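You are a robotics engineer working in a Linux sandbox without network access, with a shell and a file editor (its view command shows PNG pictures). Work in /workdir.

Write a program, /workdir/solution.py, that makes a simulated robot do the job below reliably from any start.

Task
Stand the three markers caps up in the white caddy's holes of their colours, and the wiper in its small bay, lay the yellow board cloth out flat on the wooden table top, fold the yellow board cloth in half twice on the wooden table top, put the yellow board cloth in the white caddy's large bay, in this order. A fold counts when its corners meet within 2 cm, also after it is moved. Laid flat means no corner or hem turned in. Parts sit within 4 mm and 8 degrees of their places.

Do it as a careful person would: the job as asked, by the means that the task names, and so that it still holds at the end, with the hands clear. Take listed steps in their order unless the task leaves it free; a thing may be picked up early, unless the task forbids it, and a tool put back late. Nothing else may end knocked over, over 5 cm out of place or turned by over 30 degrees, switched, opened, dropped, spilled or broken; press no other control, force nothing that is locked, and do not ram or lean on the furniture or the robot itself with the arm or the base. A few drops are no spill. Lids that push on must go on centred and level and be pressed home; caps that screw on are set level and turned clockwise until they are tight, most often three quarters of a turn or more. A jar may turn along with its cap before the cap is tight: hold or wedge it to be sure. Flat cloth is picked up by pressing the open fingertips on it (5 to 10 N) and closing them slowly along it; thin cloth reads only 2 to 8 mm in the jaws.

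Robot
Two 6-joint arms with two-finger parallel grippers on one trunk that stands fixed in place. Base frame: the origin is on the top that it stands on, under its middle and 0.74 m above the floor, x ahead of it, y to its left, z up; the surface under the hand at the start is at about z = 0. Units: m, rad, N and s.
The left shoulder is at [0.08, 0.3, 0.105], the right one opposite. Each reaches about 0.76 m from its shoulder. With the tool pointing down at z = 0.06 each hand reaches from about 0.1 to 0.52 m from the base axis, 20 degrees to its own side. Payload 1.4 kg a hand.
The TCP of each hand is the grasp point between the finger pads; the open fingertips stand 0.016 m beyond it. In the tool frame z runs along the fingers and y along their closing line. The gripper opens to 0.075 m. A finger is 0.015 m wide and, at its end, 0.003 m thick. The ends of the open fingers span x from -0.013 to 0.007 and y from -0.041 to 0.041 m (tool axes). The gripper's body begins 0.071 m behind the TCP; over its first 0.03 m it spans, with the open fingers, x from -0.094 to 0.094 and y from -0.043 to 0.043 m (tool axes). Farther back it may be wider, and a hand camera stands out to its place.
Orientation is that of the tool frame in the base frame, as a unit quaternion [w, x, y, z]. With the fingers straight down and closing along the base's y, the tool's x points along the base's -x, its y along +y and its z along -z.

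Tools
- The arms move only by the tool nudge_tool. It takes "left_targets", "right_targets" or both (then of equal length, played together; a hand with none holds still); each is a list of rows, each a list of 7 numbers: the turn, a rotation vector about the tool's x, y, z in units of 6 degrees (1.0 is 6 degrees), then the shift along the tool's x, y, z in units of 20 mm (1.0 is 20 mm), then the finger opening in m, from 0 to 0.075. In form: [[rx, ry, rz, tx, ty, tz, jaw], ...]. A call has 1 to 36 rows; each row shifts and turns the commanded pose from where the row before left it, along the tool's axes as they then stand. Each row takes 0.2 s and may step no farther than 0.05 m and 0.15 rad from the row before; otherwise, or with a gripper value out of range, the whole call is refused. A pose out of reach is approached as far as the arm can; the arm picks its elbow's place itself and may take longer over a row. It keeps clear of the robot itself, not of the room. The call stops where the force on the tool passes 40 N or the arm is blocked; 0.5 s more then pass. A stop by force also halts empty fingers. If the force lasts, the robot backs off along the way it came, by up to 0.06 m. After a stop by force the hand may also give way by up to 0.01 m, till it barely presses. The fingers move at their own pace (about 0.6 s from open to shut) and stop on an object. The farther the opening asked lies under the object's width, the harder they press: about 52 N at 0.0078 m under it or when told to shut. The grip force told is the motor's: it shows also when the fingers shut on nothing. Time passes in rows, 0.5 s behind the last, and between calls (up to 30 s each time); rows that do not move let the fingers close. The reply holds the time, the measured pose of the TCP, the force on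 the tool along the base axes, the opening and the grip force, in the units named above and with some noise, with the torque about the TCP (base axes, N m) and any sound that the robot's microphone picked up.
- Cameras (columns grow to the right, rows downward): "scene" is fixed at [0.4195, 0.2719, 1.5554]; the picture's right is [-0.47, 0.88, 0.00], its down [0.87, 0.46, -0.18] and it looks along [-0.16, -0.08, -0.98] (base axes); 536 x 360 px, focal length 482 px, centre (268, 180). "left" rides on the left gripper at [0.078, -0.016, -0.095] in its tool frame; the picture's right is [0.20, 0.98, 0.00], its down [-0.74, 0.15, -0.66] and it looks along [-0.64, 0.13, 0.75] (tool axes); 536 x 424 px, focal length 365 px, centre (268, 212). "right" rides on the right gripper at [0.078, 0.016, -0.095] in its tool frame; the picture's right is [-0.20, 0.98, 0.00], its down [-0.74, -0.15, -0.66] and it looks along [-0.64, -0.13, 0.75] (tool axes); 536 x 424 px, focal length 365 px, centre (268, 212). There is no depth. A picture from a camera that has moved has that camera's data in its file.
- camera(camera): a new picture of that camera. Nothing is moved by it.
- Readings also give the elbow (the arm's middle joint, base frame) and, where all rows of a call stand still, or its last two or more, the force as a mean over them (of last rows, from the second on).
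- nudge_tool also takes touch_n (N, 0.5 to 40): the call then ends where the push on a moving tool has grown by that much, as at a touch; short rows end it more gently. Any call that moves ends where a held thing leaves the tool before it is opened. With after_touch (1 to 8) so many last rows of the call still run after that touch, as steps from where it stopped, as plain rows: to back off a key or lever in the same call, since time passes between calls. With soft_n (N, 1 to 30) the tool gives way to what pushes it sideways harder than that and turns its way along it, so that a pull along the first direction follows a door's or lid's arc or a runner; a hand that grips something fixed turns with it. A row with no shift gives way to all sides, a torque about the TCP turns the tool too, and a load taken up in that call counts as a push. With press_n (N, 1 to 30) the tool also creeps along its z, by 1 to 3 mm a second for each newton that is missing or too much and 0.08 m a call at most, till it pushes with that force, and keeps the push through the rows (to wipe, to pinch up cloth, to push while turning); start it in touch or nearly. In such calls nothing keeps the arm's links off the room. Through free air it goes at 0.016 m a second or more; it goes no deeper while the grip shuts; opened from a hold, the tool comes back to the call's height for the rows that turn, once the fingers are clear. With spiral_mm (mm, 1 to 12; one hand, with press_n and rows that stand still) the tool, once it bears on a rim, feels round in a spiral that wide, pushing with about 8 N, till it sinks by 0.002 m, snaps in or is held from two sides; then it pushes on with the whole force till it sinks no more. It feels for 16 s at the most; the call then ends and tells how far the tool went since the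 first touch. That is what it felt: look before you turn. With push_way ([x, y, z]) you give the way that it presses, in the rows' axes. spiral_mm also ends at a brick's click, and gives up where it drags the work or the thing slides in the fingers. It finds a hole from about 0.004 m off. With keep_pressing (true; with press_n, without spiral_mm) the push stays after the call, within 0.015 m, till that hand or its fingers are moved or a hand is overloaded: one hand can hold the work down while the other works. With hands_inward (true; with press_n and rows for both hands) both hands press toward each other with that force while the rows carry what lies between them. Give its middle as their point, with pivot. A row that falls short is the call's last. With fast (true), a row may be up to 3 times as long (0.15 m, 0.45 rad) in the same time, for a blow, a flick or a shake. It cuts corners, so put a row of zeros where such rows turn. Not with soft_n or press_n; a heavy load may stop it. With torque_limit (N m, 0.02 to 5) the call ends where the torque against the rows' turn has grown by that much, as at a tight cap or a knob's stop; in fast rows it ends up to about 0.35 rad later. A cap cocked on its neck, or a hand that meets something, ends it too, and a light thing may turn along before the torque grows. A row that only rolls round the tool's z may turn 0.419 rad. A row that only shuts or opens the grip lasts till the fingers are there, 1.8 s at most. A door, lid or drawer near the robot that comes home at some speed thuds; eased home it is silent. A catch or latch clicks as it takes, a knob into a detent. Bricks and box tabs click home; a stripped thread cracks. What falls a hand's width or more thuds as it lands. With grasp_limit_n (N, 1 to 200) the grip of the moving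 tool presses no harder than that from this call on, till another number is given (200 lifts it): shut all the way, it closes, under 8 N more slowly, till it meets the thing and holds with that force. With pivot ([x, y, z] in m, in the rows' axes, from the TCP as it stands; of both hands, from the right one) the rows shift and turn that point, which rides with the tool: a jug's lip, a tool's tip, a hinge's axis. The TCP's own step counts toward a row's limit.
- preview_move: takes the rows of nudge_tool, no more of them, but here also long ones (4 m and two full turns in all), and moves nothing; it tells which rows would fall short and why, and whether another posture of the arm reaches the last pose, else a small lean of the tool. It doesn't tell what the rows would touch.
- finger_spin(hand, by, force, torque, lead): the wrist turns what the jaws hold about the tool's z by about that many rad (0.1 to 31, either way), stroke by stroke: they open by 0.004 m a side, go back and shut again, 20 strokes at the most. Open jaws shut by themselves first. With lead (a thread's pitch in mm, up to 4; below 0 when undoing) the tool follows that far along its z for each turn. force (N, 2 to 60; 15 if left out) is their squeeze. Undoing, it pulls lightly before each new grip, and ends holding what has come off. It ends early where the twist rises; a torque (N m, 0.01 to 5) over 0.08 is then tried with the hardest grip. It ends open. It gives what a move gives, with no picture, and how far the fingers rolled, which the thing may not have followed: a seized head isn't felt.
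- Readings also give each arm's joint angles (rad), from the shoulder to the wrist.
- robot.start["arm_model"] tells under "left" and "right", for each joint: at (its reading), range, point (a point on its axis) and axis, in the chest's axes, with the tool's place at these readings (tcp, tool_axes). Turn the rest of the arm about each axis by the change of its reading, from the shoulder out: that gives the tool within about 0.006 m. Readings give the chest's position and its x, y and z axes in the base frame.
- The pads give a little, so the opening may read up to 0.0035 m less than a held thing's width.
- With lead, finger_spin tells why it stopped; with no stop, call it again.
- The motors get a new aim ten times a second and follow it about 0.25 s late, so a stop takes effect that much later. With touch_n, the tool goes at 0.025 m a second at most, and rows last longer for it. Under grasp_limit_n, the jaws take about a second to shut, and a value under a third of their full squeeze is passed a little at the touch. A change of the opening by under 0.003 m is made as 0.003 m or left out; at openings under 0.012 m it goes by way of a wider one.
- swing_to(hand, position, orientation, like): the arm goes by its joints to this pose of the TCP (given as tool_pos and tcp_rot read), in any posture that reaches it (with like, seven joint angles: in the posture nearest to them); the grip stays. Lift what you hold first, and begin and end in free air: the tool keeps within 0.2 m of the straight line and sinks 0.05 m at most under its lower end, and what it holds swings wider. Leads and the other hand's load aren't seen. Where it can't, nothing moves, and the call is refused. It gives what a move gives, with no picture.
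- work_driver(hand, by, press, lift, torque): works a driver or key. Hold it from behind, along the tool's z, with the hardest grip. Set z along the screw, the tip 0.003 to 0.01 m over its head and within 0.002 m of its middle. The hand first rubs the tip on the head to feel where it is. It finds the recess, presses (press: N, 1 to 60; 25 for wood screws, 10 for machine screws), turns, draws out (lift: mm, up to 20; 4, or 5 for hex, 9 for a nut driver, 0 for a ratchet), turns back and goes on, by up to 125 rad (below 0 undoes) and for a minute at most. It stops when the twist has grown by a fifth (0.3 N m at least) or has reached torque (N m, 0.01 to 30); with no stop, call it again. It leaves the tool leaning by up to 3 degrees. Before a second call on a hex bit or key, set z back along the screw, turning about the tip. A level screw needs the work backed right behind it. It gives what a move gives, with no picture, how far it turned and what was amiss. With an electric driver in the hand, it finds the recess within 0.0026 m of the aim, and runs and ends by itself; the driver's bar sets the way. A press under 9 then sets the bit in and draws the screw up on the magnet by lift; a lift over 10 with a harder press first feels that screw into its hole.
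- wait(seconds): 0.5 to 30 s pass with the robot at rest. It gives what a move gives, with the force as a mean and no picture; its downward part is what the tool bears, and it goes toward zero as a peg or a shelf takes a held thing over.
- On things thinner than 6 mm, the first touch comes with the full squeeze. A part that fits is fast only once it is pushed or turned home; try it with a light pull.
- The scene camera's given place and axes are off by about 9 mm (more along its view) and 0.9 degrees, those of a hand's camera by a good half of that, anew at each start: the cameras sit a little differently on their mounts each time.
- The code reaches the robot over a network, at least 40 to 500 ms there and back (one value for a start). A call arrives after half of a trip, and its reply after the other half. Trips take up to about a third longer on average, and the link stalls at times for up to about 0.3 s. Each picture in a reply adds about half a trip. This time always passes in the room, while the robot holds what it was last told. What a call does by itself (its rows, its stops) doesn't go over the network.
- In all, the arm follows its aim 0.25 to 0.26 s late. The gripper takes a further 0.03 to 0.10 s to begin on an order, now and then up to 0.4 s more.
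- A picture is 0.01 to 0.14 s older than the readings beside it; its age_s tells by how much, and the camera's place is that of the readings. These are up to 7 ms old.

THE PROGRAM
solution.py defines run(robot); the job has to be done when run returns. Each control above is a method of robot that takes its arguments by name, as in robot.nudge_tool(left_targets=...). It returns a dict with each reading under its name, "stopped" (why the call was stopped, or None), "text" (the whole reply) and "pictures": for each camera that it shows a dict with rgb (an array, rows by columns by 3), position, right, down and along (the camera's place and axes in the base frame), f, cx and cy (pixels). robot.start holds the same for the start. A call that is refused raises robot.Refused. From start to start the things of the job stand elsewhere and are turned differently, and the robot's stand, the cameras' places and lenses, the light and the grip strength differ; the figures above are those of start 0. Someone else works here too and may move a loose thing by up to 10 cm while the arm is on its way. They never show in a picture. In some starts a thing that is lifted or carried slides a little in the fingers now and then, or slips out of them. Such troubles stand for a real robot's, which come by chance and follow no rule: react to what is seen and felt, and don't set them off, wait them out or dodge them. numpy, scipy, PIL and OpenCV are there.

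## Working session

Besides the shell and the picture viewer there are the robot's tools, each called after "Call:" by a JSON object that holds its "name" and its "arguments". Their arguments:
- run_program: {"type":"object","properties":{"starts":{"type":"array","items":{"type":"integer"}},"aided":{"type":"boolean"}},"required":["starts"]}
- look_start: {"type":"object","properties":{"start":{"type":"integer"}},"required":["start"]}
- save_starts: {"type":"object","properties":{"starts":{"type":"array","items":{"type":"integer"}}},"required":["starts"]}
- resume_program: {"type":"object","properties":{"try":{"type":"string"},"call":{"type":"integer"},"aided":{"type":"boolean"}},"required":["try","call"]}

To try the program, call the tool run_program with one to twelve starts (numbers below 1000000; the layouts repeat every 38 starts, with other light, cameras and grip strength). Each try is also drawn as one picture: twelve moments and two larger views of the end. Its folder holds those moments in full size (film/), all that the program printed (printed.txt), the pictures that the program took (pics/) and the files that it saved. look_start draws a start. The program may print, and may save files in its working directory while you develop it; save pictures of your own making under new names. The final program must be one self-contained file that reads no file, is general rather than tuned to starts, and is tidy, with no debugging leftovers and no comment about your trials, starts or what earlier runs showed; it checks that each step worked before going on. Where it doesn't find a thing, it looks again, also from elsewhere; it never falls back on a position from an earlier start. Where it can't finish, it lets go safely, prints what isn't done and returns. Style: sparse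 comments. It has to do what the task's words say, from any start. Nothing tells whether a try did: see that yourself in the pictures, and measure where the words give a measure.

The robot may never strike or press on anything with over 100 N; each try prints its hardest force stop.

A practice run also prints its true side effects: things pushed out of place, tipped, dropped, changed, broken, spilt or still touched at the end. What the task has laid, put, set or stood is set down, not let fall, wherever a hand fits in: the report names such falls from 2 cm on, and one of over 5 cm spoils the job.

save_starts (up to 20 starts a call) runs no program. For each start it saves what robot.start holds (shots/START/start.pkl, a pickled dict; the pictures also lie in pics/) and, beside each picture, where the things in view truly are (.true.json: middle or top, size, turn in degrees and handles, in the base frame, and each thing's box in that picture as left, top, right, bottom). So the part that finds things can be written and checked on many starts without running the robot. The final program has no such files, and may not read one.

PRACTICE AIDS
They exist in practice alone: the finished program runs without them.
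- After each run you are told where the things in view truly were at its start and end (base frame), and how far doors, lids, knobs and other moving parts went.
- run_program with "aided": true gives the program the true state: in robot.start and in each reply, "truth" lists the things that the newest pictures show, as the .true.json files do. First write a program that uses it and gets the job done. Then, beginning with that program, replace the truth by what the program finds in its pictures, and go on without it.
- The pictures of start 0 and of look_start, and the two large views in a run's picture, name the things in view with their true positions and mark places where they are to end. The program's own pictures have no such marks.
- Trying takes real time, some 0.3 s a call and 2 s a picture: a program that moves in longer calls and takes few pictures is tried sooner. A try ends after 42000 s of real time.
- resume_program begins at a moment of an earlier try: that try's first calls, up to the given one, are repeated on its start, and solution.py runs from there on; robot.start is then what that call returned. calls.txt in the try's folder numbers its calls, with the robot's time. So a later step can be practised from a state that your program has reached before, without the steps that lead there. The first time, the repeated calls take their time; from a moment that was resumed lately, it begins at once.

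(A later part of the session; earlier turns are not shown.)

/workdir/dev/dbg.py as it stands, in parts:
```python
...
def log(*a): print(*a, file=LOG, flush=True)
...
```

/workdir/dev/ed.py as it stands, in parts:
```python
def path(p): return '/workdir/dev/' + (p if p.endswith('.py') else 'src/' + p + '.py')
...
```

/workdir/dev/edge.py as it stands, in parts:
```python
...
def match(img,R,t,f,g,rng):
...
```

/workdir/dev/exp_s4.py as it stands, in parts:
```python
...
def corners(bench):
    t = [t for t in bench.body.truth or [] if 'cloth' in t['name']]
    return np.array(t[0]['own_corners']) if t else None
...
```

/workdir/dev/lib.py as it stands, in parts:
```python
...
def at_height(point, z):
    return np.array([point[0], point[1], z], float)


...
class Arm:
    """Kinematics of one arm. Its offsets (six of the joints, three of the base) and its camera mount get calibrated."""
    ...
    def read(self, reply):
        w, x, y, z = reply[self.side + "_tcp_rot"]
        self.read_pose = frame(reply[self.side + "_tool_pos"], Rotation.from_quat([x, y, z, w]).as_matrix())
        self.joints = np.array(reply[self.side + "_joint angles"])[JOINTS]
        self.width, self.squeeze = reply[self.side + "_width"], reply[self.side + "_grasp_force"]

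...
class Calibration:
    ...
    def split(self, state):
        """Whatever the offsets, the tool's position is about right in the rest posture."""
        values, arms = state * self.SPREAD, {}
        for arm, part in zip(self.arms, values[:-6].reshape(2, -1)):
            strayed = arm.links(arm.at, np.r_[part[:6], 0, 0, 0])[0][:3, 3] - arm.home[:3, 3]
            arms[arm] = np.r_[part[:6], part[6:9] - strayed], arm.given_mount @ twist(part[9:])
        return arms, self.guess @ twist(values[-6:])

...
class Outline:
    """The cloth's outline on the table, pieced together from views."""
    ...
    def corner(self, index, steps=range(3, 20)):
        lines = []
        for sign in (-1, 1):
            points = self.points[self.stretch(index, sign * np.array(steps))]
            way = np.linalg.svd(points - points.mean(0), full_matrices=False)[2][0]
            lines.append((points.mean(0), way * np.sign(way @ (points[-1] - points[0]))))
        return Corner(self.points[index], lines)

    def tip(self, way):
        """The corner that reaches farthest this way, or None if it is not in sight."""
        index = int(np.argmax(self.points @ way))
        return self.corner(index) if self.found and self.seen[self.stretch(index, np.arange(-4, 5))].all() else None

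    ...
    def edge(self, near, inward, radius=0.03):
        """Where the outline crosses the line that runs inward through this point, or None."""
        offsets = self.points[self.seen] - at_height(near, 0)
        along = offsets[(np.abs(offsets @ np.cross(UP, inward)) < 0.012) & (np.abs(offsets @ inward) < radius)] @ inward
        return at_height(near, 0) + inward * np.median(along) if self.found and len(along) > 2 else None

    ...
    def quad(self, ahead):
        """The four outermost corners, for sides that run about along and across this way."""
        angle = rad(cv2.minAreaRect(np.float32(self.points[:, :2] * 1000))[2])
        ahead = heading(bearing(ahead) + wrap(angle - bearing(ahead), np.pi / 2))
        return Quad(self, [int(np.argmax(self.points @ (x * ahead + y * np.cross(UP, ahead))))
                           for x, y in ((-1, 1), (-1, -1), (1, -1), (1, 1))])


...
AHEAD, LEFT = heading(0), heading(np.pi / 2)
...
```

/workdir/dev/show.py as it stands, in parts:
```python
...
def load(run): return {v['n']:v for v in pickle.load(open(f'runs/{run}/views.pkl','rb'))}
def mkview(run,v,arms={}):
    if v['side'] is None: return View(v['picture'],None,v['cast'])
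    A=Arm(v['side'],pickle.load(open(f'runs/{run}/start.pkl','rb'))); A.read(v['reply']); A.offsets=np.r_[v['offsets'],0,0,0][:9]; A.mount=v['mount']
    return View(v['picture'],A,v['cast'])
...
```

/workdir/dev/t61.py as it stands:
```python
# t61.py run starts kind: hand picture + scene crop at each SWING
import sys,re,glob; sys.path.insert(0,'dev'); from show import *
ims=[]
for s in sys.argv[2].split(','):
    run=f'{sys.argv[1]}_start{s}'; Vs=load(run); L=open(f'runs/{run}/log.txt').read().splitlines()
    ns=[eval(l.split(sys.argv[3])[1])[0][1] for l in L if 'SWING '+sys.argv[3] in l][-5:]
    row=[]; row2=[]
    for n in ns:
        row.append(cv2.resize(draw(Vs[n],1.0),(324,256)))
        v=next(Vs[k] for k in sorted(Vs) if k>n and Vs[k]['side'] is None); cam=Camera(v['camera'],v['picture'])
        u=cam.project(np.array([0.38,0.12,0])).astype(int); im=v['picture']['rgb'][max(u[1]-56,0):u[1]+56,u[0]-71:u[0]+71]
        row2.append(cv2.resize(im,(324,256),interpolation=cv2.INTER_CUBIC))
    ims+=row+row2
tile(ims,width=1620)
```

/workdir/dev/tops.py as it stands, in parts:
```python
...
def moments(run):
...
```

View /workdir/view/a.png

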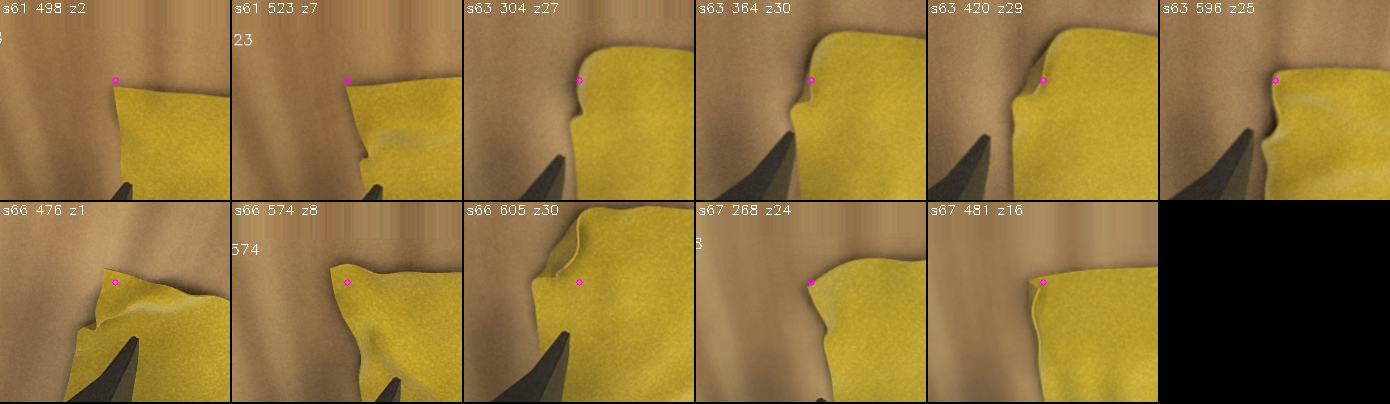

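```bash
cd /workdir; cat dev/src/g_parts.py; cat dev/ed.py; python3 - <<'E'
import sys,pickle; sys.path.insert(0,'dev'); from lib import *
A=Arm('left',pickle.load(open('runs/060_start59/start.pkl','rb'))); print(A.limits.round(2))
E
```

```text
MARKER_GRIP, MARKER_LEAN, WIPER_LEAN = 0.097, rad(20), rad(14)
FEELING = np.array([(0, 0, 0), (-1.5, 1.5, 0), (0, -2, 0), (-1, 3.5, 0), (1.5, 0.5, 0), (-2.5, -1, 0)]) / 1000
SIDEWAYS = np.array([-0.7, 0.5, 1.5, 1.0, 0.4, 1.3])


def marker_grasp(marker, along=MARKER_GRIP, flip=0.0, lean=MARKER_LEAN):
    return marker @ pointing([along, 0, MARKER_RADIUS], np.pi + flip, lean)


def upright(foot, held, yaw):
    """The tool pose, pointing along yaw, that stands the held marker on this spot."""
    axes = pointing(foot, yaw + np.pi, MARKER_LEAN - np.pi / 2)[:3, :3]
    tilt = np.cross(axes @ held[:3, 0], UP)
    axes = rot(unit(tilt) * np.arcsin(np.linalg.norm(tilt))) @ axes
    return frame(foot - axes @ held[:3, 3], axes)


def wiper_grasp(wiper):
    return wiper @ pointing([-0.01, 0, 0.031], 0.0, WIPER_LEAN)


def above(pose, *heights):
    return [shifted(pose, height * UP) for height in heights]


class Parts:
    """Puts the markers and the wiper into the caddy with the left hand."""

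    def __init__(self, bench):
        self.bench, self.body, self.arm = bench, bench.body, bench.left
        self.taken_at, self.aims = None, cycle(FEELING)

    def lower(self, goal, force=6):
        """Goes to the goal unless something is in the way; tells how far above it the tool stopped."""
        self.body.go(self.arm, goal, speed=0.04, touch_n=force)
        return self.arm.position[2] - goal[2, 3]

    def take(self, grasp, width):
        self.body.settle(self.arm, shifted(grasp, 0.02 * UP), 0.002, 2)
        if self.lower(grasp) > 0.006:
            raise Setback("something is in the way")
        self.body.grip({self.arm: 0.0})
        self.taken_at = self.arm.pose
        if abs(self.arm.width - width) > 0.0045:
            raise Setback("the grip missed")

    def release(self, jaw):
        self.body.grip({self.arm: min(jaw, JAW_OPEN)})
        self.arm.load, self.taken_at = np.zeros((0, 3)), None

    def put_back(self):
        """Sets whatever is still held down where it came from."""
        arm = self.arm
        if self.taken_at is not None and arm.width > 0.008:
            with suppress(Setback):
                if distance(arm.position, self.taken_at[:3, 3]) > 0.02:
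                    self.body.travel({arm: shifted(self.taken_at, 0.05 * UP)})
                    self.lower(self.taken_at)
        self.release(max(arm.width + 0.018, 0.036))

    def repeat(self, name, move, is_done):
        for _ in range(10):
            try:
                move()
                if is_done():
                    return
            except Setback:
                self.put_back()
            self.bench.views = []
            self.bench.look()
        raise Failed(f"the {name} could not be put in its place")

    def find_marker(self, colour):
        bench = self.bench
        marker = bench.search(f"{colour} marker", lambda view: rough_marker(view, colour, bench.caddy), [colour])
        self.arm.jaw = JAW_OPEN
        view = bench.look_over(self.arm, apply(marker, [MARKER_LENGTH / 2, 0, 0]), back=0.06)
        return lying(partial(rough_marker, view, colour, bench.caddy), partial(fit_marker, view, colour))

    def take_marker(self, colour, marker, *how):
        """Returns the marker's pose in the hand."""
        arm = self.arm
        arm.jaw = 0.036
        self.body.go(arm, *above(marker_grasp(marker, *how), 0.07, 0.028))
        fit = fit_marker(self.bench.look(arm), colour, marker, NEARBY)
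        if fit.share < 0.55:
            raise Setback("the marker has moved")
        self.take(marker_grasp(fit.pose, *how), 2 * MARKER_RADIUS)
        held = inverse(arm.pose) @ fit.pose
        axis = unit(held[:3, 0] * [1, 0, 1])
        arm.load = held[None, :3, 3]
        return frame(held[:3, 3] * [1, 0, 1], np.c_[axis, [0, 1, 0], np.cross(axis, [0, 1, 0])])

    def free_places(self):
        """Poses on the bare table in which a marker is easy to take, the roomiest first."""
        self.bench.look()
        room = np.float32(ndimage.distance_transform_edt(top_view(self.bench.views[:2], ["wood"], 0.0)[0] > 0.5) * TABLE.step)
        axis = np.outer(np.linspace(0, MARKER_LENGTH, 8), [1, 0, 0])
        places = [flat_frame(*(self.arm.base + reach * heading(angle) + MARKER_GRIP * heading(angle + turn))[:2], angle + turn + np.pi, MARKER_RADIUS)
                  for turn in rad([0, 35, -35, 75, -75]) for angle in rad(np.arange(20, -61, -10)) for reach in (0.25, 0.29)]
        return sorted(places, key=lambda place: -min(sample(room, TABLE.to_cells(apply(place, axis))).min(), 0.04))

    def move_marker(self, colour, marker):
        """Lays a marker that lies awkwardly down again where it is easy to take."""
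        arm, places = self.arm, self.free_places()
        for lean, along, flip in product(rad([0, 15, -15, 30]), (0.067, 0.04, 0.1, 0.02), (0, np.pi)):
            if self.body.allows(arm, above(marker_grasp(marker, along, flip, lean), 0.07, 0.0)):
                goals = (marker_grasp(place, along, flip, lean) for place in places)
                goal = next((goal for goal in goals if arm.solve(shifted(goal, 0.05 * UP), margin=0.1) is not None), None)
                if goal is not None:
                    self.take_marker(colour, marker, along, flip, lean)
                    self.taken_at = goal
                    self.put_back()
                    self.bench.look_over(arm, goal[:3, 3])
                    return
        raise Setback("the marker cannot be reached")

    def pick_marker(self, colour):
        marker = self.find_marker(colour)
        if not self.body.allows(self.arm, above(marker_grasp(marker), 0.07, 0.0)):
            self.move_marker(colour, marker)
            marker = self.find_marker(colour)
        return self.take_marker(colour, marker)

    def hole_approach(self, hole, held):
        """The way to point, and the joint readings over the hole, that leave the wrist the most room."""
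        arm, options = self.arm, []
        square = bearing(self.bench.caddy[:3, 0])
        seed = SIDEWAYS + np.eye(6)[0] * bearing(hole - arm.base) * arm.axes[0, 2]
        for turn in rad(np.arange(-24, 49, 4)):
            ends = [arm.solve(upright(at_height(hole, z), held, square + turn), seed) for z in (0.11, 0.0, BLOCK_TOP + 0.025)]
            if all(joints is not None for joints in ends):
                room = min(np.minimum(ends - arm.limits[:, 0], arm.limits[:, 1] - ends).min(), 0.4)
                options.append((room - 0.4 * abs(turn), square + turn, ends[-1]))
        if not options:
            raise Setback("a hole is out of reach")
        return max(options, key=lambda option: option[0])[1:]

    def insert_marker(self, colour, held):
        bench, arm = self.bench, self.arm
        hole = HOLES[bench.hole_colours.index(colour)]
        yaw, joints = self.hole_approach(apply(bench.caddy, hole), held)
        self.body.travel({arm: joints})
        for _ in range(8):
            view = bench.look(arm)
            fit, caddy = held_marker(view, colour, held), bench.caddy_in(view)
            if arm.width < 0.012 or caddy is None:
                break
            held, mouth = fit.pose, apply(caddy, hole)
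            arm.load = held[None, :3, 3]
            goal = upright(mouth + UP * 0.007, held, yaw)
            if self.body.miss(arm, goal) > 0.0017 or abs(arm.position[2] - goal[2, 3]) > 0.005:
                self.body.settle(arm, goal)
            elif self.lower(shifted(goal, -UP * (BLOCK_TOP + 0.005)), 5) > 0.012:
                self.body.go(arm, shifted(goal, UP * 0.008), speed=0.06)
            else:
                self.release(0.046)
                self.body.posts.append(at_height(mouth, MARKER_LENGTH + BAY_FLOOR))
                self.body.go(arm, shifted(arm.pose, UP * 0.07))
                return
        raise Setback("the marker did not go in")

    def caddy_views(self, point):
        """Views of a point of the caddy: from where the hand is, then from two places before it."""
        yield self.bench.look(self.arm)
        self.arm.jaw = JAW_OPEN
        for turn in (0.0, -0.5):
            way = bearing(apply(self.bench.caddy, point) - self.arm.base) + turn
            yield self.bench.look_over(self.arm, apply(self.bench.caddy, point) - 0.13 * heading(way), way)

    def marker_stands(self, colour):
        foot = at_height(HOLES[self.bench.hole_colours.index(colour)], BAY_FLOOR)
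        for view in self.caddy_views(foot):
            guess = self.bench.caddy @ frame(foot, rot([0, -np.pi / 2, 0]))
            fit = fit_marker(view, colour, guess, [0, 0.05, 0.05, 0.003, 0.005, 0.005])
            if fit.count >= 20 and sample(view.likeness(colour), view.camera.project(apply(fit.pose, [[CAP_MIDDLE, 0, 0]]))) > 0.5:
                return True
        return False

    def stand_marker(self, colour):
        self.repeat(f"{colour} marker", lambda: self.insert_marker(colour, self.pick_marker(colour)), lambda: self.marker_stands(colour))

    def pick_wiper(self):
        """Returns the wiper's pose in the hand."""
        bench, arm = self.bench, self.arm
        wiper = bench.search("wiper", rough_wiper, ["orange"])
        arm.jaw = JAW_OPEN
        out = bearing(wiper[:3, 3] - arm.base)
        view = bench.look_over(arm, wiper[:3, 3], out + wrap(bearing(wiper[:3, 0]) - out, np.pi))
        wiper = lying(partial(rough_wiper, view), partial(fit_wiper, view))
        wiper = wiper @ flat_frame(0, 0, np.pi * (wiper[:3, 0] @ heading(out) < 0))
        arm.jaw = 0.057
        self.body.go(arm, shifted(wiper_grasp(wiper), 0.03 * UP))
        fit = fit_wiper(bench.look(arm), wiper, NEARBY)
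        if fit.share < 0.55:
            raise Setback("the wiper has moved")
        self.take(wiper_grasp(fit.pose), 2 * WIPER_HALF[1] - 0.002)
        held = inverse(arm.pose) @ fit.pose
        arm.load = apply(held, [[-WIPER_HALF[0], 0, 0], [WIPER_HALF[0], 0, 0]])
        return frame(held[:3, 3] * [1, 0, 1], pointing(UP, 0, WIPER_LEAN)[:3, :3].T)

    def seat_wiper(self, held):
        bench, arm, caddy = self.bench, self.arm, self.bench.caddy
        out = bearing(apply(caddy, SMALL_BAY) - arm.base) - bearing(caddy[:3, 0])
        seat, aim = flat_frame(*SMALL_BAY[:2], np.sign(wrap(out)) * np.pi / 2, BAY_FLOOR), next(self.aims)

        def over(height, aside=0.0):
            return caddy @ shifted(seat, aim + [aside, 0, height]) @ inverse(held)

        self.body.go(arm, arm.within_reach(shifted(arm.pose, 0.06 * UP), arm.joints), arm.within_reach(over(0.05, 0.06)))
        self.body.go(arm, over(0.032, 0.006), speed=0.1)
        for attempt in range(16):
            view = bench.look(arm)
            if arm.width < 0.03:
                break
            held = fit_wiper(view, held, [0.01, 0.08, 0.01, 0.008, 0.002, 0.004], view.tool_camera).pose
            seen = bench.caddy_in(view)
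            caddy = caddy if seen is None else seen
            goal = over(0.017)
            if self.body.miss(arm, goal) > (0.0016, 0.0026)[attempt % 3 == 2] or abs(arm.position[2] - goal[2, 3]) > 0.005:
                self.body.settle(arm, goal, 0.0013, 2)
            elif self.lower(over(-0.003)) > 0.008:
                aim = next(self.aims)
                self.body.go(arm, over(0.025), speed=0.06)
            else:
                self.release(arm.width + 0.009)
                self.press_home(over(WIPER_TOP - apply(inverse(held), FINGERTIP)[2]))
                self.body.go(arm, arm.within_reach(over(0.04, 0.05)))
                return
        raise Setback("the wiper did not go in")

    def press_home(self, touch):
        """Feels for the wiper's back with the fingertips, and rubs it to and fro if it stands proud."""
        arm = self.arm
        self.body.go(arm, shifted(touch, 0.016 * UP), speed=0.05)
        self.body.grip({arm: 0.024})
        if self.lower(shifted(touch, -0.002 * UP), 5) > 0.006:
            self.body.play({arm: [arm.read_pose @ frame([0, 0.005 * k, 0], np.eye(3)) for k in (1, 2, 1, 0, -1, -2, -1, 0)]}, press_n=4)
        is_proud = arm.position[2] - touch[2, 3] > 0.004
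        self.body.go(arm, shifted(arm.pose, 0.03 * UP), speed=0.08)
        if is_proud:
            raise Setback("the wiper stands proud")

    def wiper_sits(self):
        for view in self.caddy_views(SMALL_BAY):
            caddy = self.bench.caddy_in(view)
            if caddy is not None:
                seat = caddy @ flat_frame(*SMALL_BAY[:2], np.pi / 2, BAY_FLOOR)
                fit = fit_wiper(view, seat, [0.05, 0.05, 0.05, 0.004, 0.004, 0.004])
                if fit.count >= 20 and distance(fit.pose[:3, 3], seat[:3, 3]) < 0.007:
                    return True
        return False

    def stow_wiper(self):
        self.repeat("wiper", lambda: self.seat_wiper(self.pick_wiper()), self.wiper_sits)
def path(p): return '/workdir/dev/' + (p if p.endswith('.py') else 'src/' + p + '.py')
def sub(p,a,b):
    p=path(p); s=open(p).read(); assert s.count(a)==1,(p,a,s.count(a)); open(p,'w').write(s.replace(a,b))
def between(p,a,b,new):
    p=path(p); s=open(p).read(); assert s.count(a)==1,(p,a,s.count(a)); i=s.index(a); j=s.index(b,i) if b else len(s); open(p,'w').write(s[:i]+new+s[j:])
[[-2.58  3.02]
 [-1.54  2.06]
 [ 0.03  3.05]
 [-1.54  1.54]
 [ 0.03  3.11]
 [-2.06  2.06]]
```

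```bash
cd /workdir; cp -r dev/src dev/old/src_1310; cat > dev/t62.py <<'E'
# corner estimates vs truth on flat cloth
import sys,re,glob,functools; sys.path.insert(0,'dev'); from show import *; from tops import moments
rows=[]
for d in sorted(glob.glob(f'runs/{sys.argv[1]}_start*')):
    run=d[5:]; Vs=load(run)
    for k,ns,t in moments(run):
        if k=='measured' and t and t[1]>.95:
            o=Outline([mkview(run,Vs[n]) for n in ns]); q=o.quad(AHEAD); C=np.array(t[0])/1000+0.0005
            for j,c in enumerate(q.corners):
                T=C[np.linalg.norm(C-c,axis=1).argmin()]; i=int(np.linalg.norm(o.points-c,axis=1).argmin()); sg=np.sign(c-q.corners.mean(0))[:2]
                rows.append([j,T[2],T[0],*((c-T)[:2]*sg)]+[x for r in (range(3,16),range(4,25),range(8,36)) for x in (o.corner(i,r).apex-T)[:2]*sg])
R=np.array(rows); np.save('/tmp/t62.npy',R); np.set_printoptions(precision=1,suppress=True,linewidth=200)
for j in range(4):
    for name,m in (('flat',R[:,1]<0.006),('raised',R[:,1]>=0.006)):
        m=m&(R[:,0]==j)&(R[:,2]<0.492)
        if m.sum(): print(j,name,m.sum(),'mean',R[m,3:].mean(0)*1000,'sd',R[m,3:].std(0)*1000)
E
python3 dev/t62.py 060
```

```text
0 flat 14 mean [ 0.6 -4.3  1.8 -3.2  1.9 -4.4  2.3 -5.7] sd [1.9 2.7 2.5 3.2 2.1 3.9 1.7 5.4]
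0 raised 23 mean [ 3.  -1.6  5.2  0.3  3.1  1.7  1.   3.5] sd [ 3.7 11.9  4.1 12.8  5.6 12.1  6.7 11.5]
1 flat 16 mean [ 0.3 -0.   1.5  1.2  0.8  1.7 -0.7  1.9] sd [2.6 5.  2.7 5.3 3.4 6.3 4.4 6.7]
1 raised 21 mean [-3.2  2.4 -1.4  4.1 -0.8  4.5 -0.7  5.3] sd [6.  5.9 6.8 6.4 7.5 6.2 8.3 6.1]
2 flat 22 mean [-6.5 -1.  -5.7  0.3 -5.   0.4 -5.2  0.3] sd [1.6 3.4 2.  3.6 3.3 3.9 3.7 4.2]
2 raised 2 mean [ 0.3 -1.1  0.9  0.3 -0.5  1.2 -2.2  2.2] sd [3.5 0.6 5.7 0.8 5.8 0.6 4.3 0.3]
3 flat 26 mean [-6.2 -3.2 -4.9 -1.8 -5.4 -1.7 -4.4 -2.2] sd [2.8 4.6 2.6 4.5 3.1 4.6 3.  4.9]
3 raised 1 mean [-1.  -5.6  1.3 -3.2  0.5 -5.3 -0.8 -7.1] sd [0. 0. 0. 0. 0. 0. 0. 0.]
```

```bash
cd /workdir; python3 dev/t60.py 060 | cut -c1-230; python3 dev/t61.py 060 64,65 fold_once
```

```text
59 L quad err N [-7 -8] F [-5 -5] F drift [-2 -1] [-2 -1] [-1 -2] [ 0 -1] aim-F [-30 -49] tips-aim [ 1 -3 -1] N-tips held [ 8 42 16] res [13 51  3] grip-N [ -9 -53] apex [True, True] ERR [-16  -1]
59 R quad err N [ 5 -2] F [-8  3] F drift [-8  0] [-8  0] [-7 -1] [-11  -1] aim-F [-27  51] tips-aim [5 3 1] N-tips held [  7 -43  12] res [ 19 -41   9] grip-N [10 44] apex [True, True] ERR [-3 13]
60 L quad err N [ 2 -3] F [-5 -5] F drift [-8  1] [-8  1] [-4  1] [-4  1] aim-F [-32 -49] tips-aim [ 2  1 -3] N-tips held [ 6 43 18] res [20 45  7] grip-N [  5 -47] apex [True, True] ERR [-10  -3]
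60 R quad err N [-2  1] F [-13   3] F drift [-5  0] [-5  0] [-5  0] [-5  0] aim-F [-35  49] tips-aim [-1 -1  0] N-tips held [ 11 -48   6] res [ 15 -48   3] grip-N [-3 45] apex [True, True] ERR [-21   0]
60 L quad err N [ 2 -4] F [-5 -4] F drift [ -7 -16] [ -7 -16] [ -7 -16] [ -7 -15] aim-F [-27 -49] tips-aim [ 2  1 -2] N-tips held [13 46 13] res [20 44 16] grip-N [  1 -51] apex [True, True] ERR [-5 -4]
60 R quad err N [ 6 -1] F [-5  2] F drift [-29 -14] [-29 -14] [-29 -14] [-28 -14] aim-F [-28  44] tips-aim [3 2 1] N-tips held [  9 -38  13] res [ 12 -46   3] grip-N [ 0 43] apex [True, True] ERR [-13   0]
61 L quad err N [-1 -7] F [-4 -5] F drift [-7  1] [-5  1] [16  0] [21 -4] aim-F [-53 -42] tips-aim [ 3 -3  2] N-tips held [-15  28  25] res [53 34  5] grip-N [  2 -49] apex [True, True] ERR [  3 -11]
61 R quad err N [ 2 -3] F [4 2] F drift [-11  -1] [-11  -1] [-16   1] [-22  -4] aim-F [-7 47] tips-aim [ 1  2 -1] N-tips held [ -4 -32  -5] res [-11 -56   2] grip-N [ 1 42] apex [True, True] ERR [-17  -7]
64 L quad err N [-1 -2] F [-3 -2] F drift [-9  2] [-9  2] [-9  2] [-8  2] aim-F [-24 -50] tips-aim [ 0 -2  0] N-tips held [-28   9  12] res [11 50 13] grip-N [  5 -47] apex [True, True] ERR [-13  -2]
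64 R quad err N [ 2 -1] F [-8  0] F drift [-12   2] [-12   2] [-12   2] [-12   2] aim-F [-30  42] tips-aim [ 0  1 -5] N-tips held [ 10 -40  11] res [ 20 -38   6] grip-N [ 0 42] apex [True, True] ERR [-10   5]
65 L quad err N [ -2 -10] F [-5 -3] F drift [-13  10] [-7 10] [-2 11] [ 2 11] aim-F [-41 -49] tips-aim [ 1 -3  1] N-tips held [ 2 21 36] res [50 28  1] grip-N [  9 -53] apex [True, True] ERR [ 10 -24]
65 R quad err N [ 3 -3] F [-3 -1] F drift [-7  3] [-12   4] [-12   4] [-18   4] aim-F [-15  43] tips-aim [ 1  3 -4] N-tips held [-13 -35  18] res [ 18 -45   6] grip-N [ 6 41] apex [True, True] ERR [4 1]
68 L quad err N [-2 -6] F [-1 -3] F drift [-9  3] [-9  3] [-5  3] [-5  4] aim-F [-26 -50] tips-aim [ 1 -1  1] N-tips held [ 9 45 17] res [23 48  3] grip-N [ 11 -48] apex [True, True] ERR [-2 -3]
68 R quad err N [ 4 -3] F [-9 -3] F drift [-9  2] [-9  2] [-10   2] [-11   1] aim-F [-30  38] tips-aim [ 2  1 -2] N-tips held [ 12 -43  11] res [ 22 -42   2] grip-N [ 7 41] apex [True, True] ERR [-6 -3]
69 L quad err N [ 0 -5] F [ 2 -6] F drift [-8  3] [-8  3] [-8  3] [-7  3] aim-F [-22 -48] tips-aim [ 1 -1  0] N-tips held [10 43 16] res [16 47 11] grip-N [ -1 -51] apex [True, True] ERR [-5 -2]
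69 R quad err N [ 5 -3] F [-7 -1] F drift [-4  4] [-4  4] [-4  4] [-4  4] aim-F [-25  45] tips-aim [ 2  1 -2] N-tips held [ 12 -41  13] res [ 17 -45   6] grip-N [ 8 41] apex [True, True] ERR [-6  1]
```

View /workdir/view/a.png

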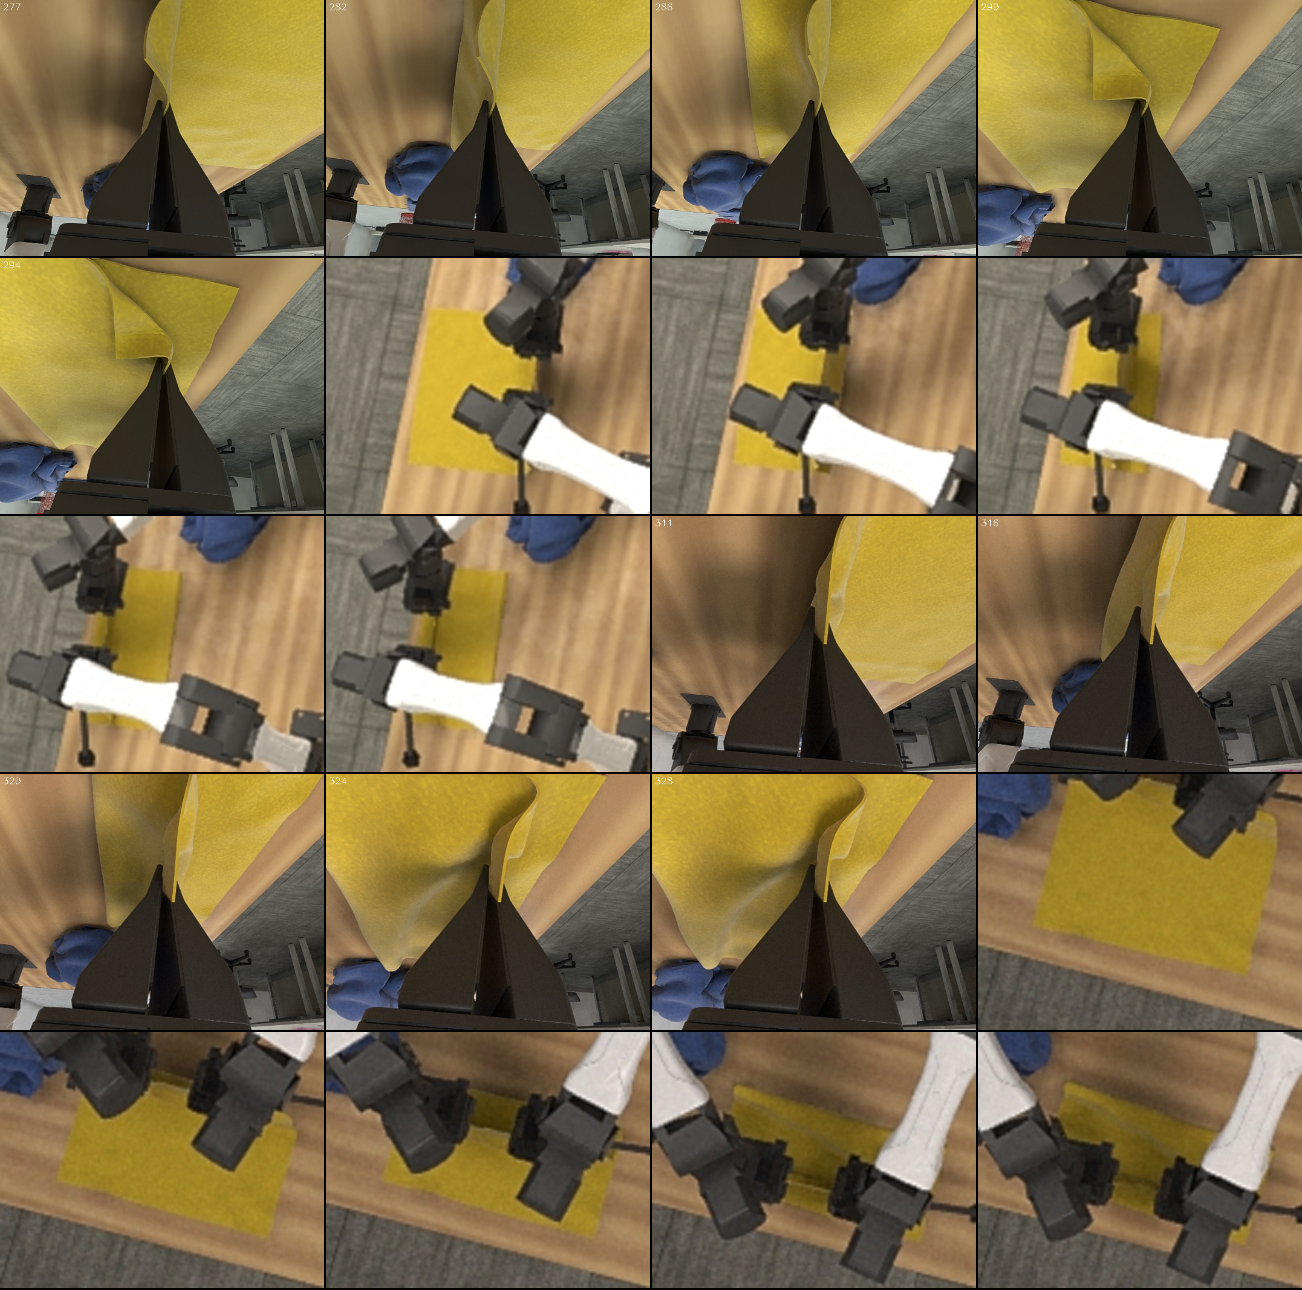

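```bash
cd /workdir; cat > dev/t63.py <<'E'
# landing look: bottom hem / side edge from the hand picture vs truth
import sys,re,glob; sys.path.insert(0,'dev'); from show import *
for d in sorted(glob.glob(f'runs/{sys.argv[1]}_start*')):
    run=d[5:]; L=open(d+'/log.txt').read().splitlines(); Vs=None
    for i,l in enumerate(L):
        m=re.match(r'\s*SWING (fold_\w+) (.*)',l)
        if not m: continue
        items=eval(m[2]); t=next(eval(x.split('swing')[1]) for x in L[i:] if 'TRUTH swing' in x)
        if not t: continue
        C=np.array(t[0])/1000+0.0005; Vs=Vs or load(run)
        for side,n,tips,goal in items:
            tips=np.array(tips)/1000; once=m[1]=='fold_once'
            if not (tips[0]>0.36 if once else tips[1]<0.12): continue
            way=AHEAD if once else -LEFT; out=(LEFT if side=='l' else -LEFT) if once else AHEAD
            low=C[C[:,2]<0.015]
            if not len(low): continue
            c=at_height(low[np.argmax(low@(way+out))],0); o=Outline([mkview(run,Vs[n])],0.002 if once else 0.004)
            hem=o.edge(c-0.022*out,-way); sd=o.edge(c-0.012*way,-out); tp=o.tip(way+out)
            f=lambda p,w:'  -- ' if p is None else '%5.1f'%((p-c)@w*1000)
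            print(run[-2:],m[1],side,n,'z%3d'%(tips[2]*1000),'hem',f(hem,way),'side',f(sd,out),'tip',f(tp and tp.tip,way),f(tp and tp.tip,out))
E
python3 dev/t63.py 060 | sort -k2,2 -k1,1 -k3,3 -s | awk '{k=$1 $2 $3; if(k!=p){printf "\n%s %s %s:",$1,$2,$3}; p=k; $1=$2=$3=$4=""; printf " |%s",$0}' | tr -s ' ' | cut -c1-250
```

```text
59 fold_again l: | z 79 hem -0.6 side -6.3 tip -2.0 -4.8 | z 14 hem -2.1 side -23.3 tip -- -- | z 13 hem -3.4 side -25.3 tip -- --
60 fold_again l: | z 79 hem -6.2 side -16.5 tip 0.4 -18.1 | z 13 hem -- side -- tip -- -- | z 8 hem -- side -- tip -- -- | z 92 hem -0.8 side -3.7 tip -2.9 -4.9 | z 84 hem -0.3 side -3.8 tip -1.6 -5.3 | z 15 hem 0.5 side -- tip -- -- | z 14 hem 0.5 s
61 fold_again l: | z 81 hem 5.5 side 0.2 tip -0.2 -3.3 | z 17 hem 7.5 side -- tip -- -- | z 15 hem 6.5 side -- tip -- --
64 fold_again l: | z 79 hem 1.5 side -6.2 tip -2.3 -6.2 | z 14 hem 2.5 side -- tip -- -- | z 14 hem 2.5 side -- tip -- --
65 fold_again l: | z 79 hem 4.5 side 0.2 tip 2.5 -1.0 | z 14 hem 3.5 side -- tip -- -- | z 13 hem 3.5 side -- tip -- --
68 fold_again l: | z 80 hem 4.5 side -3.5 tip -0.8 -4.0 | z 14 hem 7.5 side -- tip -- -- | z 12 hem 5.5 side -- tip -- --
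69 fold_again l: | z 79 hem 3.5 side -1.2 tip 1.0 -3.7 | z 16 hem 4.5 side -- tip -- -- | z 14 hem 4.5 side -- tip -- --
59 fold_once l: | z 78 hem -6.5 side -- tip -- -- | z 13 hem -5.1 side -15.7 tip -- -- | z 10 hem -4.5 side -10.1 tip -5.2 -0.3
59 fold_once r: | z 78 hem -3.5 side -- tip -- -- | z 17 hem 1.5 side -10.4 tip -- -- | z 12 hem 1.5 side -- tip -- --
60 fold_once l: | z 78 hem -2.5 side -- tip -- -- | z 12 hem -2.5 side -5.3 tip -3.2 -1.4 | z 8 hem -2.5 side -4.1 tip -2.8 -2.1 | z 77 hem -5.4 side -21.7 tip -- -- | z 13 hem -5.5 side -8.0 tip -2.2 -1.3 | z 9 hem -5.5 side -7.6 tip -4.5 -0.9
60 fold_once r: | z 80 hem -4.5 side -- tip -- -- | z 10 hem -2.0 side -6.0 tip -3.3 -2.2 | z 11 hem -2.5 side -6.3 tip -5.8 -1.7 | z 78 hem -1.5 side -24.0 tip -- -- | z 12 hem -1.3 side -2.0 tip -3.9 -0.0 | z 12 hem -2.4 side -4.7 tip -5.6 0.9
61 fold_once l: | z 78 hem -2.6 side -20.4 tip -- -- | z 14 hem -5.5 side -5.8 tip -6.0 0.2 | z 13 hem -4.5 side -4.1 tip -5.3 1.8
61 fold_once r: | z 79 hem 3.6 side -- tip -- -- | z 17 hem 6.5 side 1.6 tip 2.9 -3.7 | z 10 hem 5.5 side 2.6 tip 2.1 -2.6
64 fold_once l: | z 78 hem -1.5 side -22.3 tip -- -- | z 12 hem 0.5 side 0.4 tip -2.0 -0.7 | z 11 hem -0.5 side -4.0 tip -3.2 0.7
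64 fold_once r: | z 78 hem -5.5 side -21.7 tip -- -- | z 12 hem -3.5 side -4.6 tip -3.6 0.7 | z 6 hem -3.5 side -3.4 tip -2.9 1.1
65 fold_once l: | z 12 hem -2.5 side -16.5 tip -- -- | z 12 hem -4.5 side -15.7 tip -- --
65 fold_once r: | z 80 hem -1.5 side -19.8 tip -- -- | z 16 hem 2.5 side 2.0 tip -0.3 -0.1 | z 7 hem 4.5 side 1.5 tip 1.7 0.4
68 fold_once l: | z 79 hem -0.4 side -18.6 tip -- -- | z 11 hem -0.5 side -3.4 tip -2.2 -2.6 | z 12 hem -0.4 side -1.5 tip -2.0 0.1
68 fold_once r: | z 77 hem -3.3 side -19.0 tip -- -- | z 11 hem -3.5 side -3.9 tip -5.4 2.6 | z 9 hem -2.5 side -3.5 tip -3.1 2.4
69 fold_once l: | z 79 hem -0.1 side -26.1 tip -- -- | z 14 hem 0.5 side -3.2 tip -1.1 -5.8 | z 11 hem -0.6 side -6.1 tip -0.8 -6.1
69 fold_once r: | z 78 hem -1.7 side -22.0 tip -- -- | z 11 hem -1.5 side -6.5 tip -4.6 2.2 | z 9 hem -1.5 side -3.7 tip -5.2 2.7
```

```bash
cd /workdir; python3 dev/t59.py 060 2>/dev/null | grep -E "RESULT (fold_again|stow)|== fold_again" | cut -c1-175; for s in 61 64 65 68 69; do grep "SWING fold_again" runs/060_start$s/log.txt | tail -1; done; grep -h "^SCOOP" runs/060_start6[15]/log.txt | grep fold_once | cut -c1-220; cat dev/mock.py | head -60; cat dev/lg.sh
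```

```text
59 == fold_again call 380 12
   RESULT fold_again NL 433  -4 33 NR 460 -14 10 FR 462 -28  1 FL 462  -2 24 | NL-FL  -29  -2  9 NR-FR   -2  14  9 | NL-NR  -27  10 23 FL-FR    0  26 23 max 49 top 33
   RESULT stow       NL 407 598 35 NR 430 596 13 FR 433 583 11 FL 442 624  8 | NL-FL  -35 -26 27 NR-FR   -3  13  2 | NL-NR  -23   2 22 FL-FR    9  41 -3 max 51 top 37
60 == fold_again call 363 11
60 == fold_again call 400 11
   RESULT fold_again NL 474 -13 10 NR 495   5  3 FR 513   7 -4 FL 503  15  2 | NL-FL  -29 -28  8 NR-FR  -18  -2  7 | NL-NR  -21 -18  7 FL-FR  -10   8  6 max 46 top 35
60 == fold_again call 595 12
   RESULT fold_again NL 461 -56  7 NR 455 -55  2 FR 468 -54  1 FL 449 -19 31 | NL-FL   12 -37-24 NR-FR  -13  -1  1 | NL-NR    6  -1  5 FL-FR  -19  35 30 max 49 top 31
   RESULT stow       NL 407 571 33 NR 406 572 29 FR 420 572 21 FL 406 616 36 | NL-FL    1 -45 -3 NR-FR  -14   0  8 | NL-NR    1  -1  4 FL-FR  -14  44 15 max 48 top 36
61 == fold_again call 596 12
   RESULT fold_again NL 452   9  5 NR 452 -30  2 FR 463 -23  2 FL 466  -5  8 | NL-FL  -14  14 -3 NR-FR  -11  -7  0 | NL-NR    0  39  3 FL-FR    3  18  6 max 39 top 21
   RESULT stow       NL 423 609 10 NR 428 573 16 FR 434 578  9 FL 434 602 11 | NL-FL  -11   7 -1 NR-FR   -6  -5  7 | NL-NR   -5  36 -6 FL-FR    0  24  2 max 36 top 28
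64 == fold_again call 331 11
   RESULT fold_again NL 489  -5  8 NR 488   0  6 FR 498  -4  1 FL 482  -1 15 | NL-FL    7  -4 -7 NR-FR  -10   4  5 | NL-NR    1  -5  2 FL-FR  -16   3 14 max 21 top 33
   RESULT stow       NL 421 593 13 NR 433 594 11 FR 442 590  6 FL 427 602 18 | NL-FL   -6  -9 -5 NR-FR   -9   4  5 | NL-NR  -12  -1  2 FL-FR  -15  12 12 max 22 top 33
65 == fold_again call 358 12
   RESULT fold_again NL 479  21 12 NR 457   3  4 FR 454   2  2 FL 468  24 11 | NL-FL   11  -3  1 NR-FR    3   1  2 | NL-NR   22  18  8 FL-FR   14  22  9 max 32 top 31
   RESULT stow       NL 448 591 17 NR 429 575  8 FR 428 577  7 FL 451 619 16 | NL-FL   -3 -28  1 NR-FR    1  -2  1 | NL-NR   19  16  9 FL-FR   23  42  9 max 49 top 30
68 == fold_again call 502 12
   RESULT fold_again NL 469  18 13 NR 468   3  2 FR 474   6  1 FL 473  24 11 | NL-FL   -4  -6  2 NR-FR   -6  -3  1 | NL-NR    1  15 11 FL-FR   -1  18 10 max 23 top 26
69 == fold_again call 554 12
   RESULT fold_again NL 471 -28  6 NR 477 -27  6 FR 484 -28  1 FL 463 -18 18 | NL-FL    8 -10-12 NR-FR   -7   1  5 | NL-NR   -6  -1  0 FL-FR  -21  10 17 max 28 top 33
  SWING fold_again [('l', 621, [407, 14, 15], [406, 14, 11])]
  SWING fold_again [('l', 356, [434, 14, 14], [432, 15, 11])]
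  SWING fold_again [('l', 383, [400, 28, 13], [399, 28, 11])]
  SWING fold_again [('l', 527, [410, 33, 12], [409, 33, 11])]
  SWING fold_again [('l', 579, [421, 0, 14], [420, 1, 11])]
SCOOP {'kind': 'fold_once', 'arm': 'l', 'n': 540, 'depth': 16, 'gap': 7, 'tilt': 2.8, 'follow': 0.0, 'io': 0.76, 'lean': 17, 'true_tilt': 2.5, 'true_gap': 7.7, 'z': 3.9, 'w': 1.4, 'held': True}
SCOOP {'kind': 'fold_once', 'arm': 'r', 'n': 540, 'depth': 16, 'gap': 7, 'tilt': 2.8, 'follow': 0.0, 'io': 0.39, 'lean': 16, 'true_tilt': 2.8, 'true_gap': 6.3, 'z': 0.6, 'w': 1.4, 'held': True}
SCOOP {'kind': 'fold_once', 'arm': 'l', 'n': 309, 'depth': 16, 'gap': 7, 'tilt': 2.8, 'follow': 0.0, 'io': 0.77, 'lean': 16, 'true_tilt': 2.5, 'true_gap': 8.9, 'z': 3.7, 'w': 2.3, 'held': True}
SCOOP {'kind': 'fold_once', 'arm': 'r', 'n': 309, 'depth': 16, 'gap': 7, 'tilt': 2.8, 'follow': 0.0, 'io': 0.36, 'lean': 16, 'true_tilt': 2.9, 'true_gap': 7.7, 'z': 1.6, 'w': 1.7, 'held': True}
# mock robot: kinematics + a drawn yellow polygon; smoke-tests solution.py (debug build). usage: python3 dev/mock.py
import sys,pickle,os,numpy as np; os.makedirs('/tmp/mock',exist_ok=True); os.chdir('/tmp/mock'); sys.path.insert(0,'/workdir')
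import solution as M; from solution import *
START=pickle.load(open('/workdir/runs/058_start47/start.pkl','rb'))
class Robot:
    class Refused(Exception): pass
    def __init__(s):
        s.start=START; s.arms={n:Arm(n,START) for n in ('left','right')}; s.clock=1.; s.poly=np.array(square_at(np.array([.335,.11,0]))); s.corners=s.poly.copy(); s.hang=None
    def reply(s):
        r=dict(clock=s.clock,stopped=None,text='',truth=[dict(name='cloth',own_corners=s.corners.tolist(),lies_open=1,top_z=0)])
        for n,a in s.arms.items():
            q=Rotation.from_matrix(a.read_pose[:3,:3]).as_quat(); r.update({n+'_tool_pos':a.read_pose[:3,3].tolist(),n+'_tcp_rot':[q[3],*q[:3]],n+'_joint angles':np.insert(a.joints,2,0).tolist(),n+'_width':max(a.jaw,.002),n+'_grasp_force':30*(a.jaw==0),n+'_wrist_force':[0,0,0]})
        return r
    def preview_move(s,**k): return dict(text='ok')
    def wait(s,**k): return s.reply()
    def nudge_tool(s,**k):
        for n,a in s.arms.items():
            P=a.read_pose
            for row in k.get(n+'_targets',[]):
                row=np.array(row); assert np.linalg.norm(row[3:6])*.02<=.0501 and np.linalg.norm(row[:3])*rad(6)<=.1501 and 0<=row[6]<=.075,row
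                P=P@twist(np.r_[row[:3]*rad(6),row[3:6]*.02]); q=a.solve(P,a.joints,margin=-.05)
                if q is None: print('no IK',n,P[:3,3])
                else: a.joints=q
                a.jaw=row[6]; s.clock+=.2/len([x for x in k if 'targets' in x])
            a.read_pose=a.forward(a.joints)
        s.clock+=.7; return s.reply()
    def camera(s,camera):
        p=dict(START['pictures'][camera]); P=given_pose(p) if camera=='scene' else s.arms[camera].read_pose@s.arms[camera].given_mount
        p.update(position=P[:3,3],right=P[:3,0],down=P[:3,1],along=P[:3,2]); cam=Camera(P,p)
        pts=cam.on_plane(np.dstack(np.indices(p['rgb'].shape[:2])[::-1]),0.002); img=np.zeros(p['rgb'].shape,np.uint8); img[:]=(178,150,109)
        img[pts[...,0]>.5]=(90,90,95); inside=np.ones(img.shape[:2],bool)
        for a,b in zip(s.poly,np.roll(s.poly,-1,0)): inside&=(pts-a)@np.cross(UP,b-a)>0
        img[inside]=(226,200,85); p['rgb']=img; s.clock+=.3
        return dict(s.reply(),pictures={camera:p})
robot=Robot(); bench=Bench(robot); bench.casts={n:np.zeros(3) for n in ('left','right','scene')}; bench.caddy=flat_frame(.303,.665,0); bench.hole_colours=COLOURS
Bench.caddy_in=lambda s,v:None
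def then(name,poly,corners):
    f=getattr(Cloth,name)
    def g(s,*a):
        r=f(s,*a); robot.poly=np.array(poly); robot.corners=np.array(corners,float); print(name,'done at',int(robot.clock)); return r
    setattr(Cloth,name,g)
c=np.array([.335,.11,0]); A=square_at(c)
then('fold_once',square_at(c+AHEAD*.074,.148),[A[3]+[.012,.004,.002],A[2]+[-.01,0,.002],A[2],A[3]])
then('fold_again',square_at(c+AHEAD*.074-LEFT*.074,.148,.148),[A[2]]*4)
then('stow',square_at(np.array([.36,.665,0]),.148,.148),[[.43,.6,0]]*4)
if hasattr(Outline,'cover'): Outline.cover=(lambda f: lambda s,*a: f(s,*a)*0)(Outline.cover)
cloth=Cloth(bench); cloth.put_away(); print('ok',robot.clock)
#!/bin/bash
# lg.sh [run] [grep -v pattern]: short log
cd /workdir; date; R=${1:-$(ls runs | tail -1)}; R=$(ls runs | grep "^$R" | head -1); echo $R
grep -v "camera${2:+\|$2}" runs/$R/log.txt | sed 's/{.press_n.*}/press/; s/\.[0-9]\]/]/g; s/\. / /g; s/  */ /g; s/, /,/g' | cut -c1-${W:-170}
```

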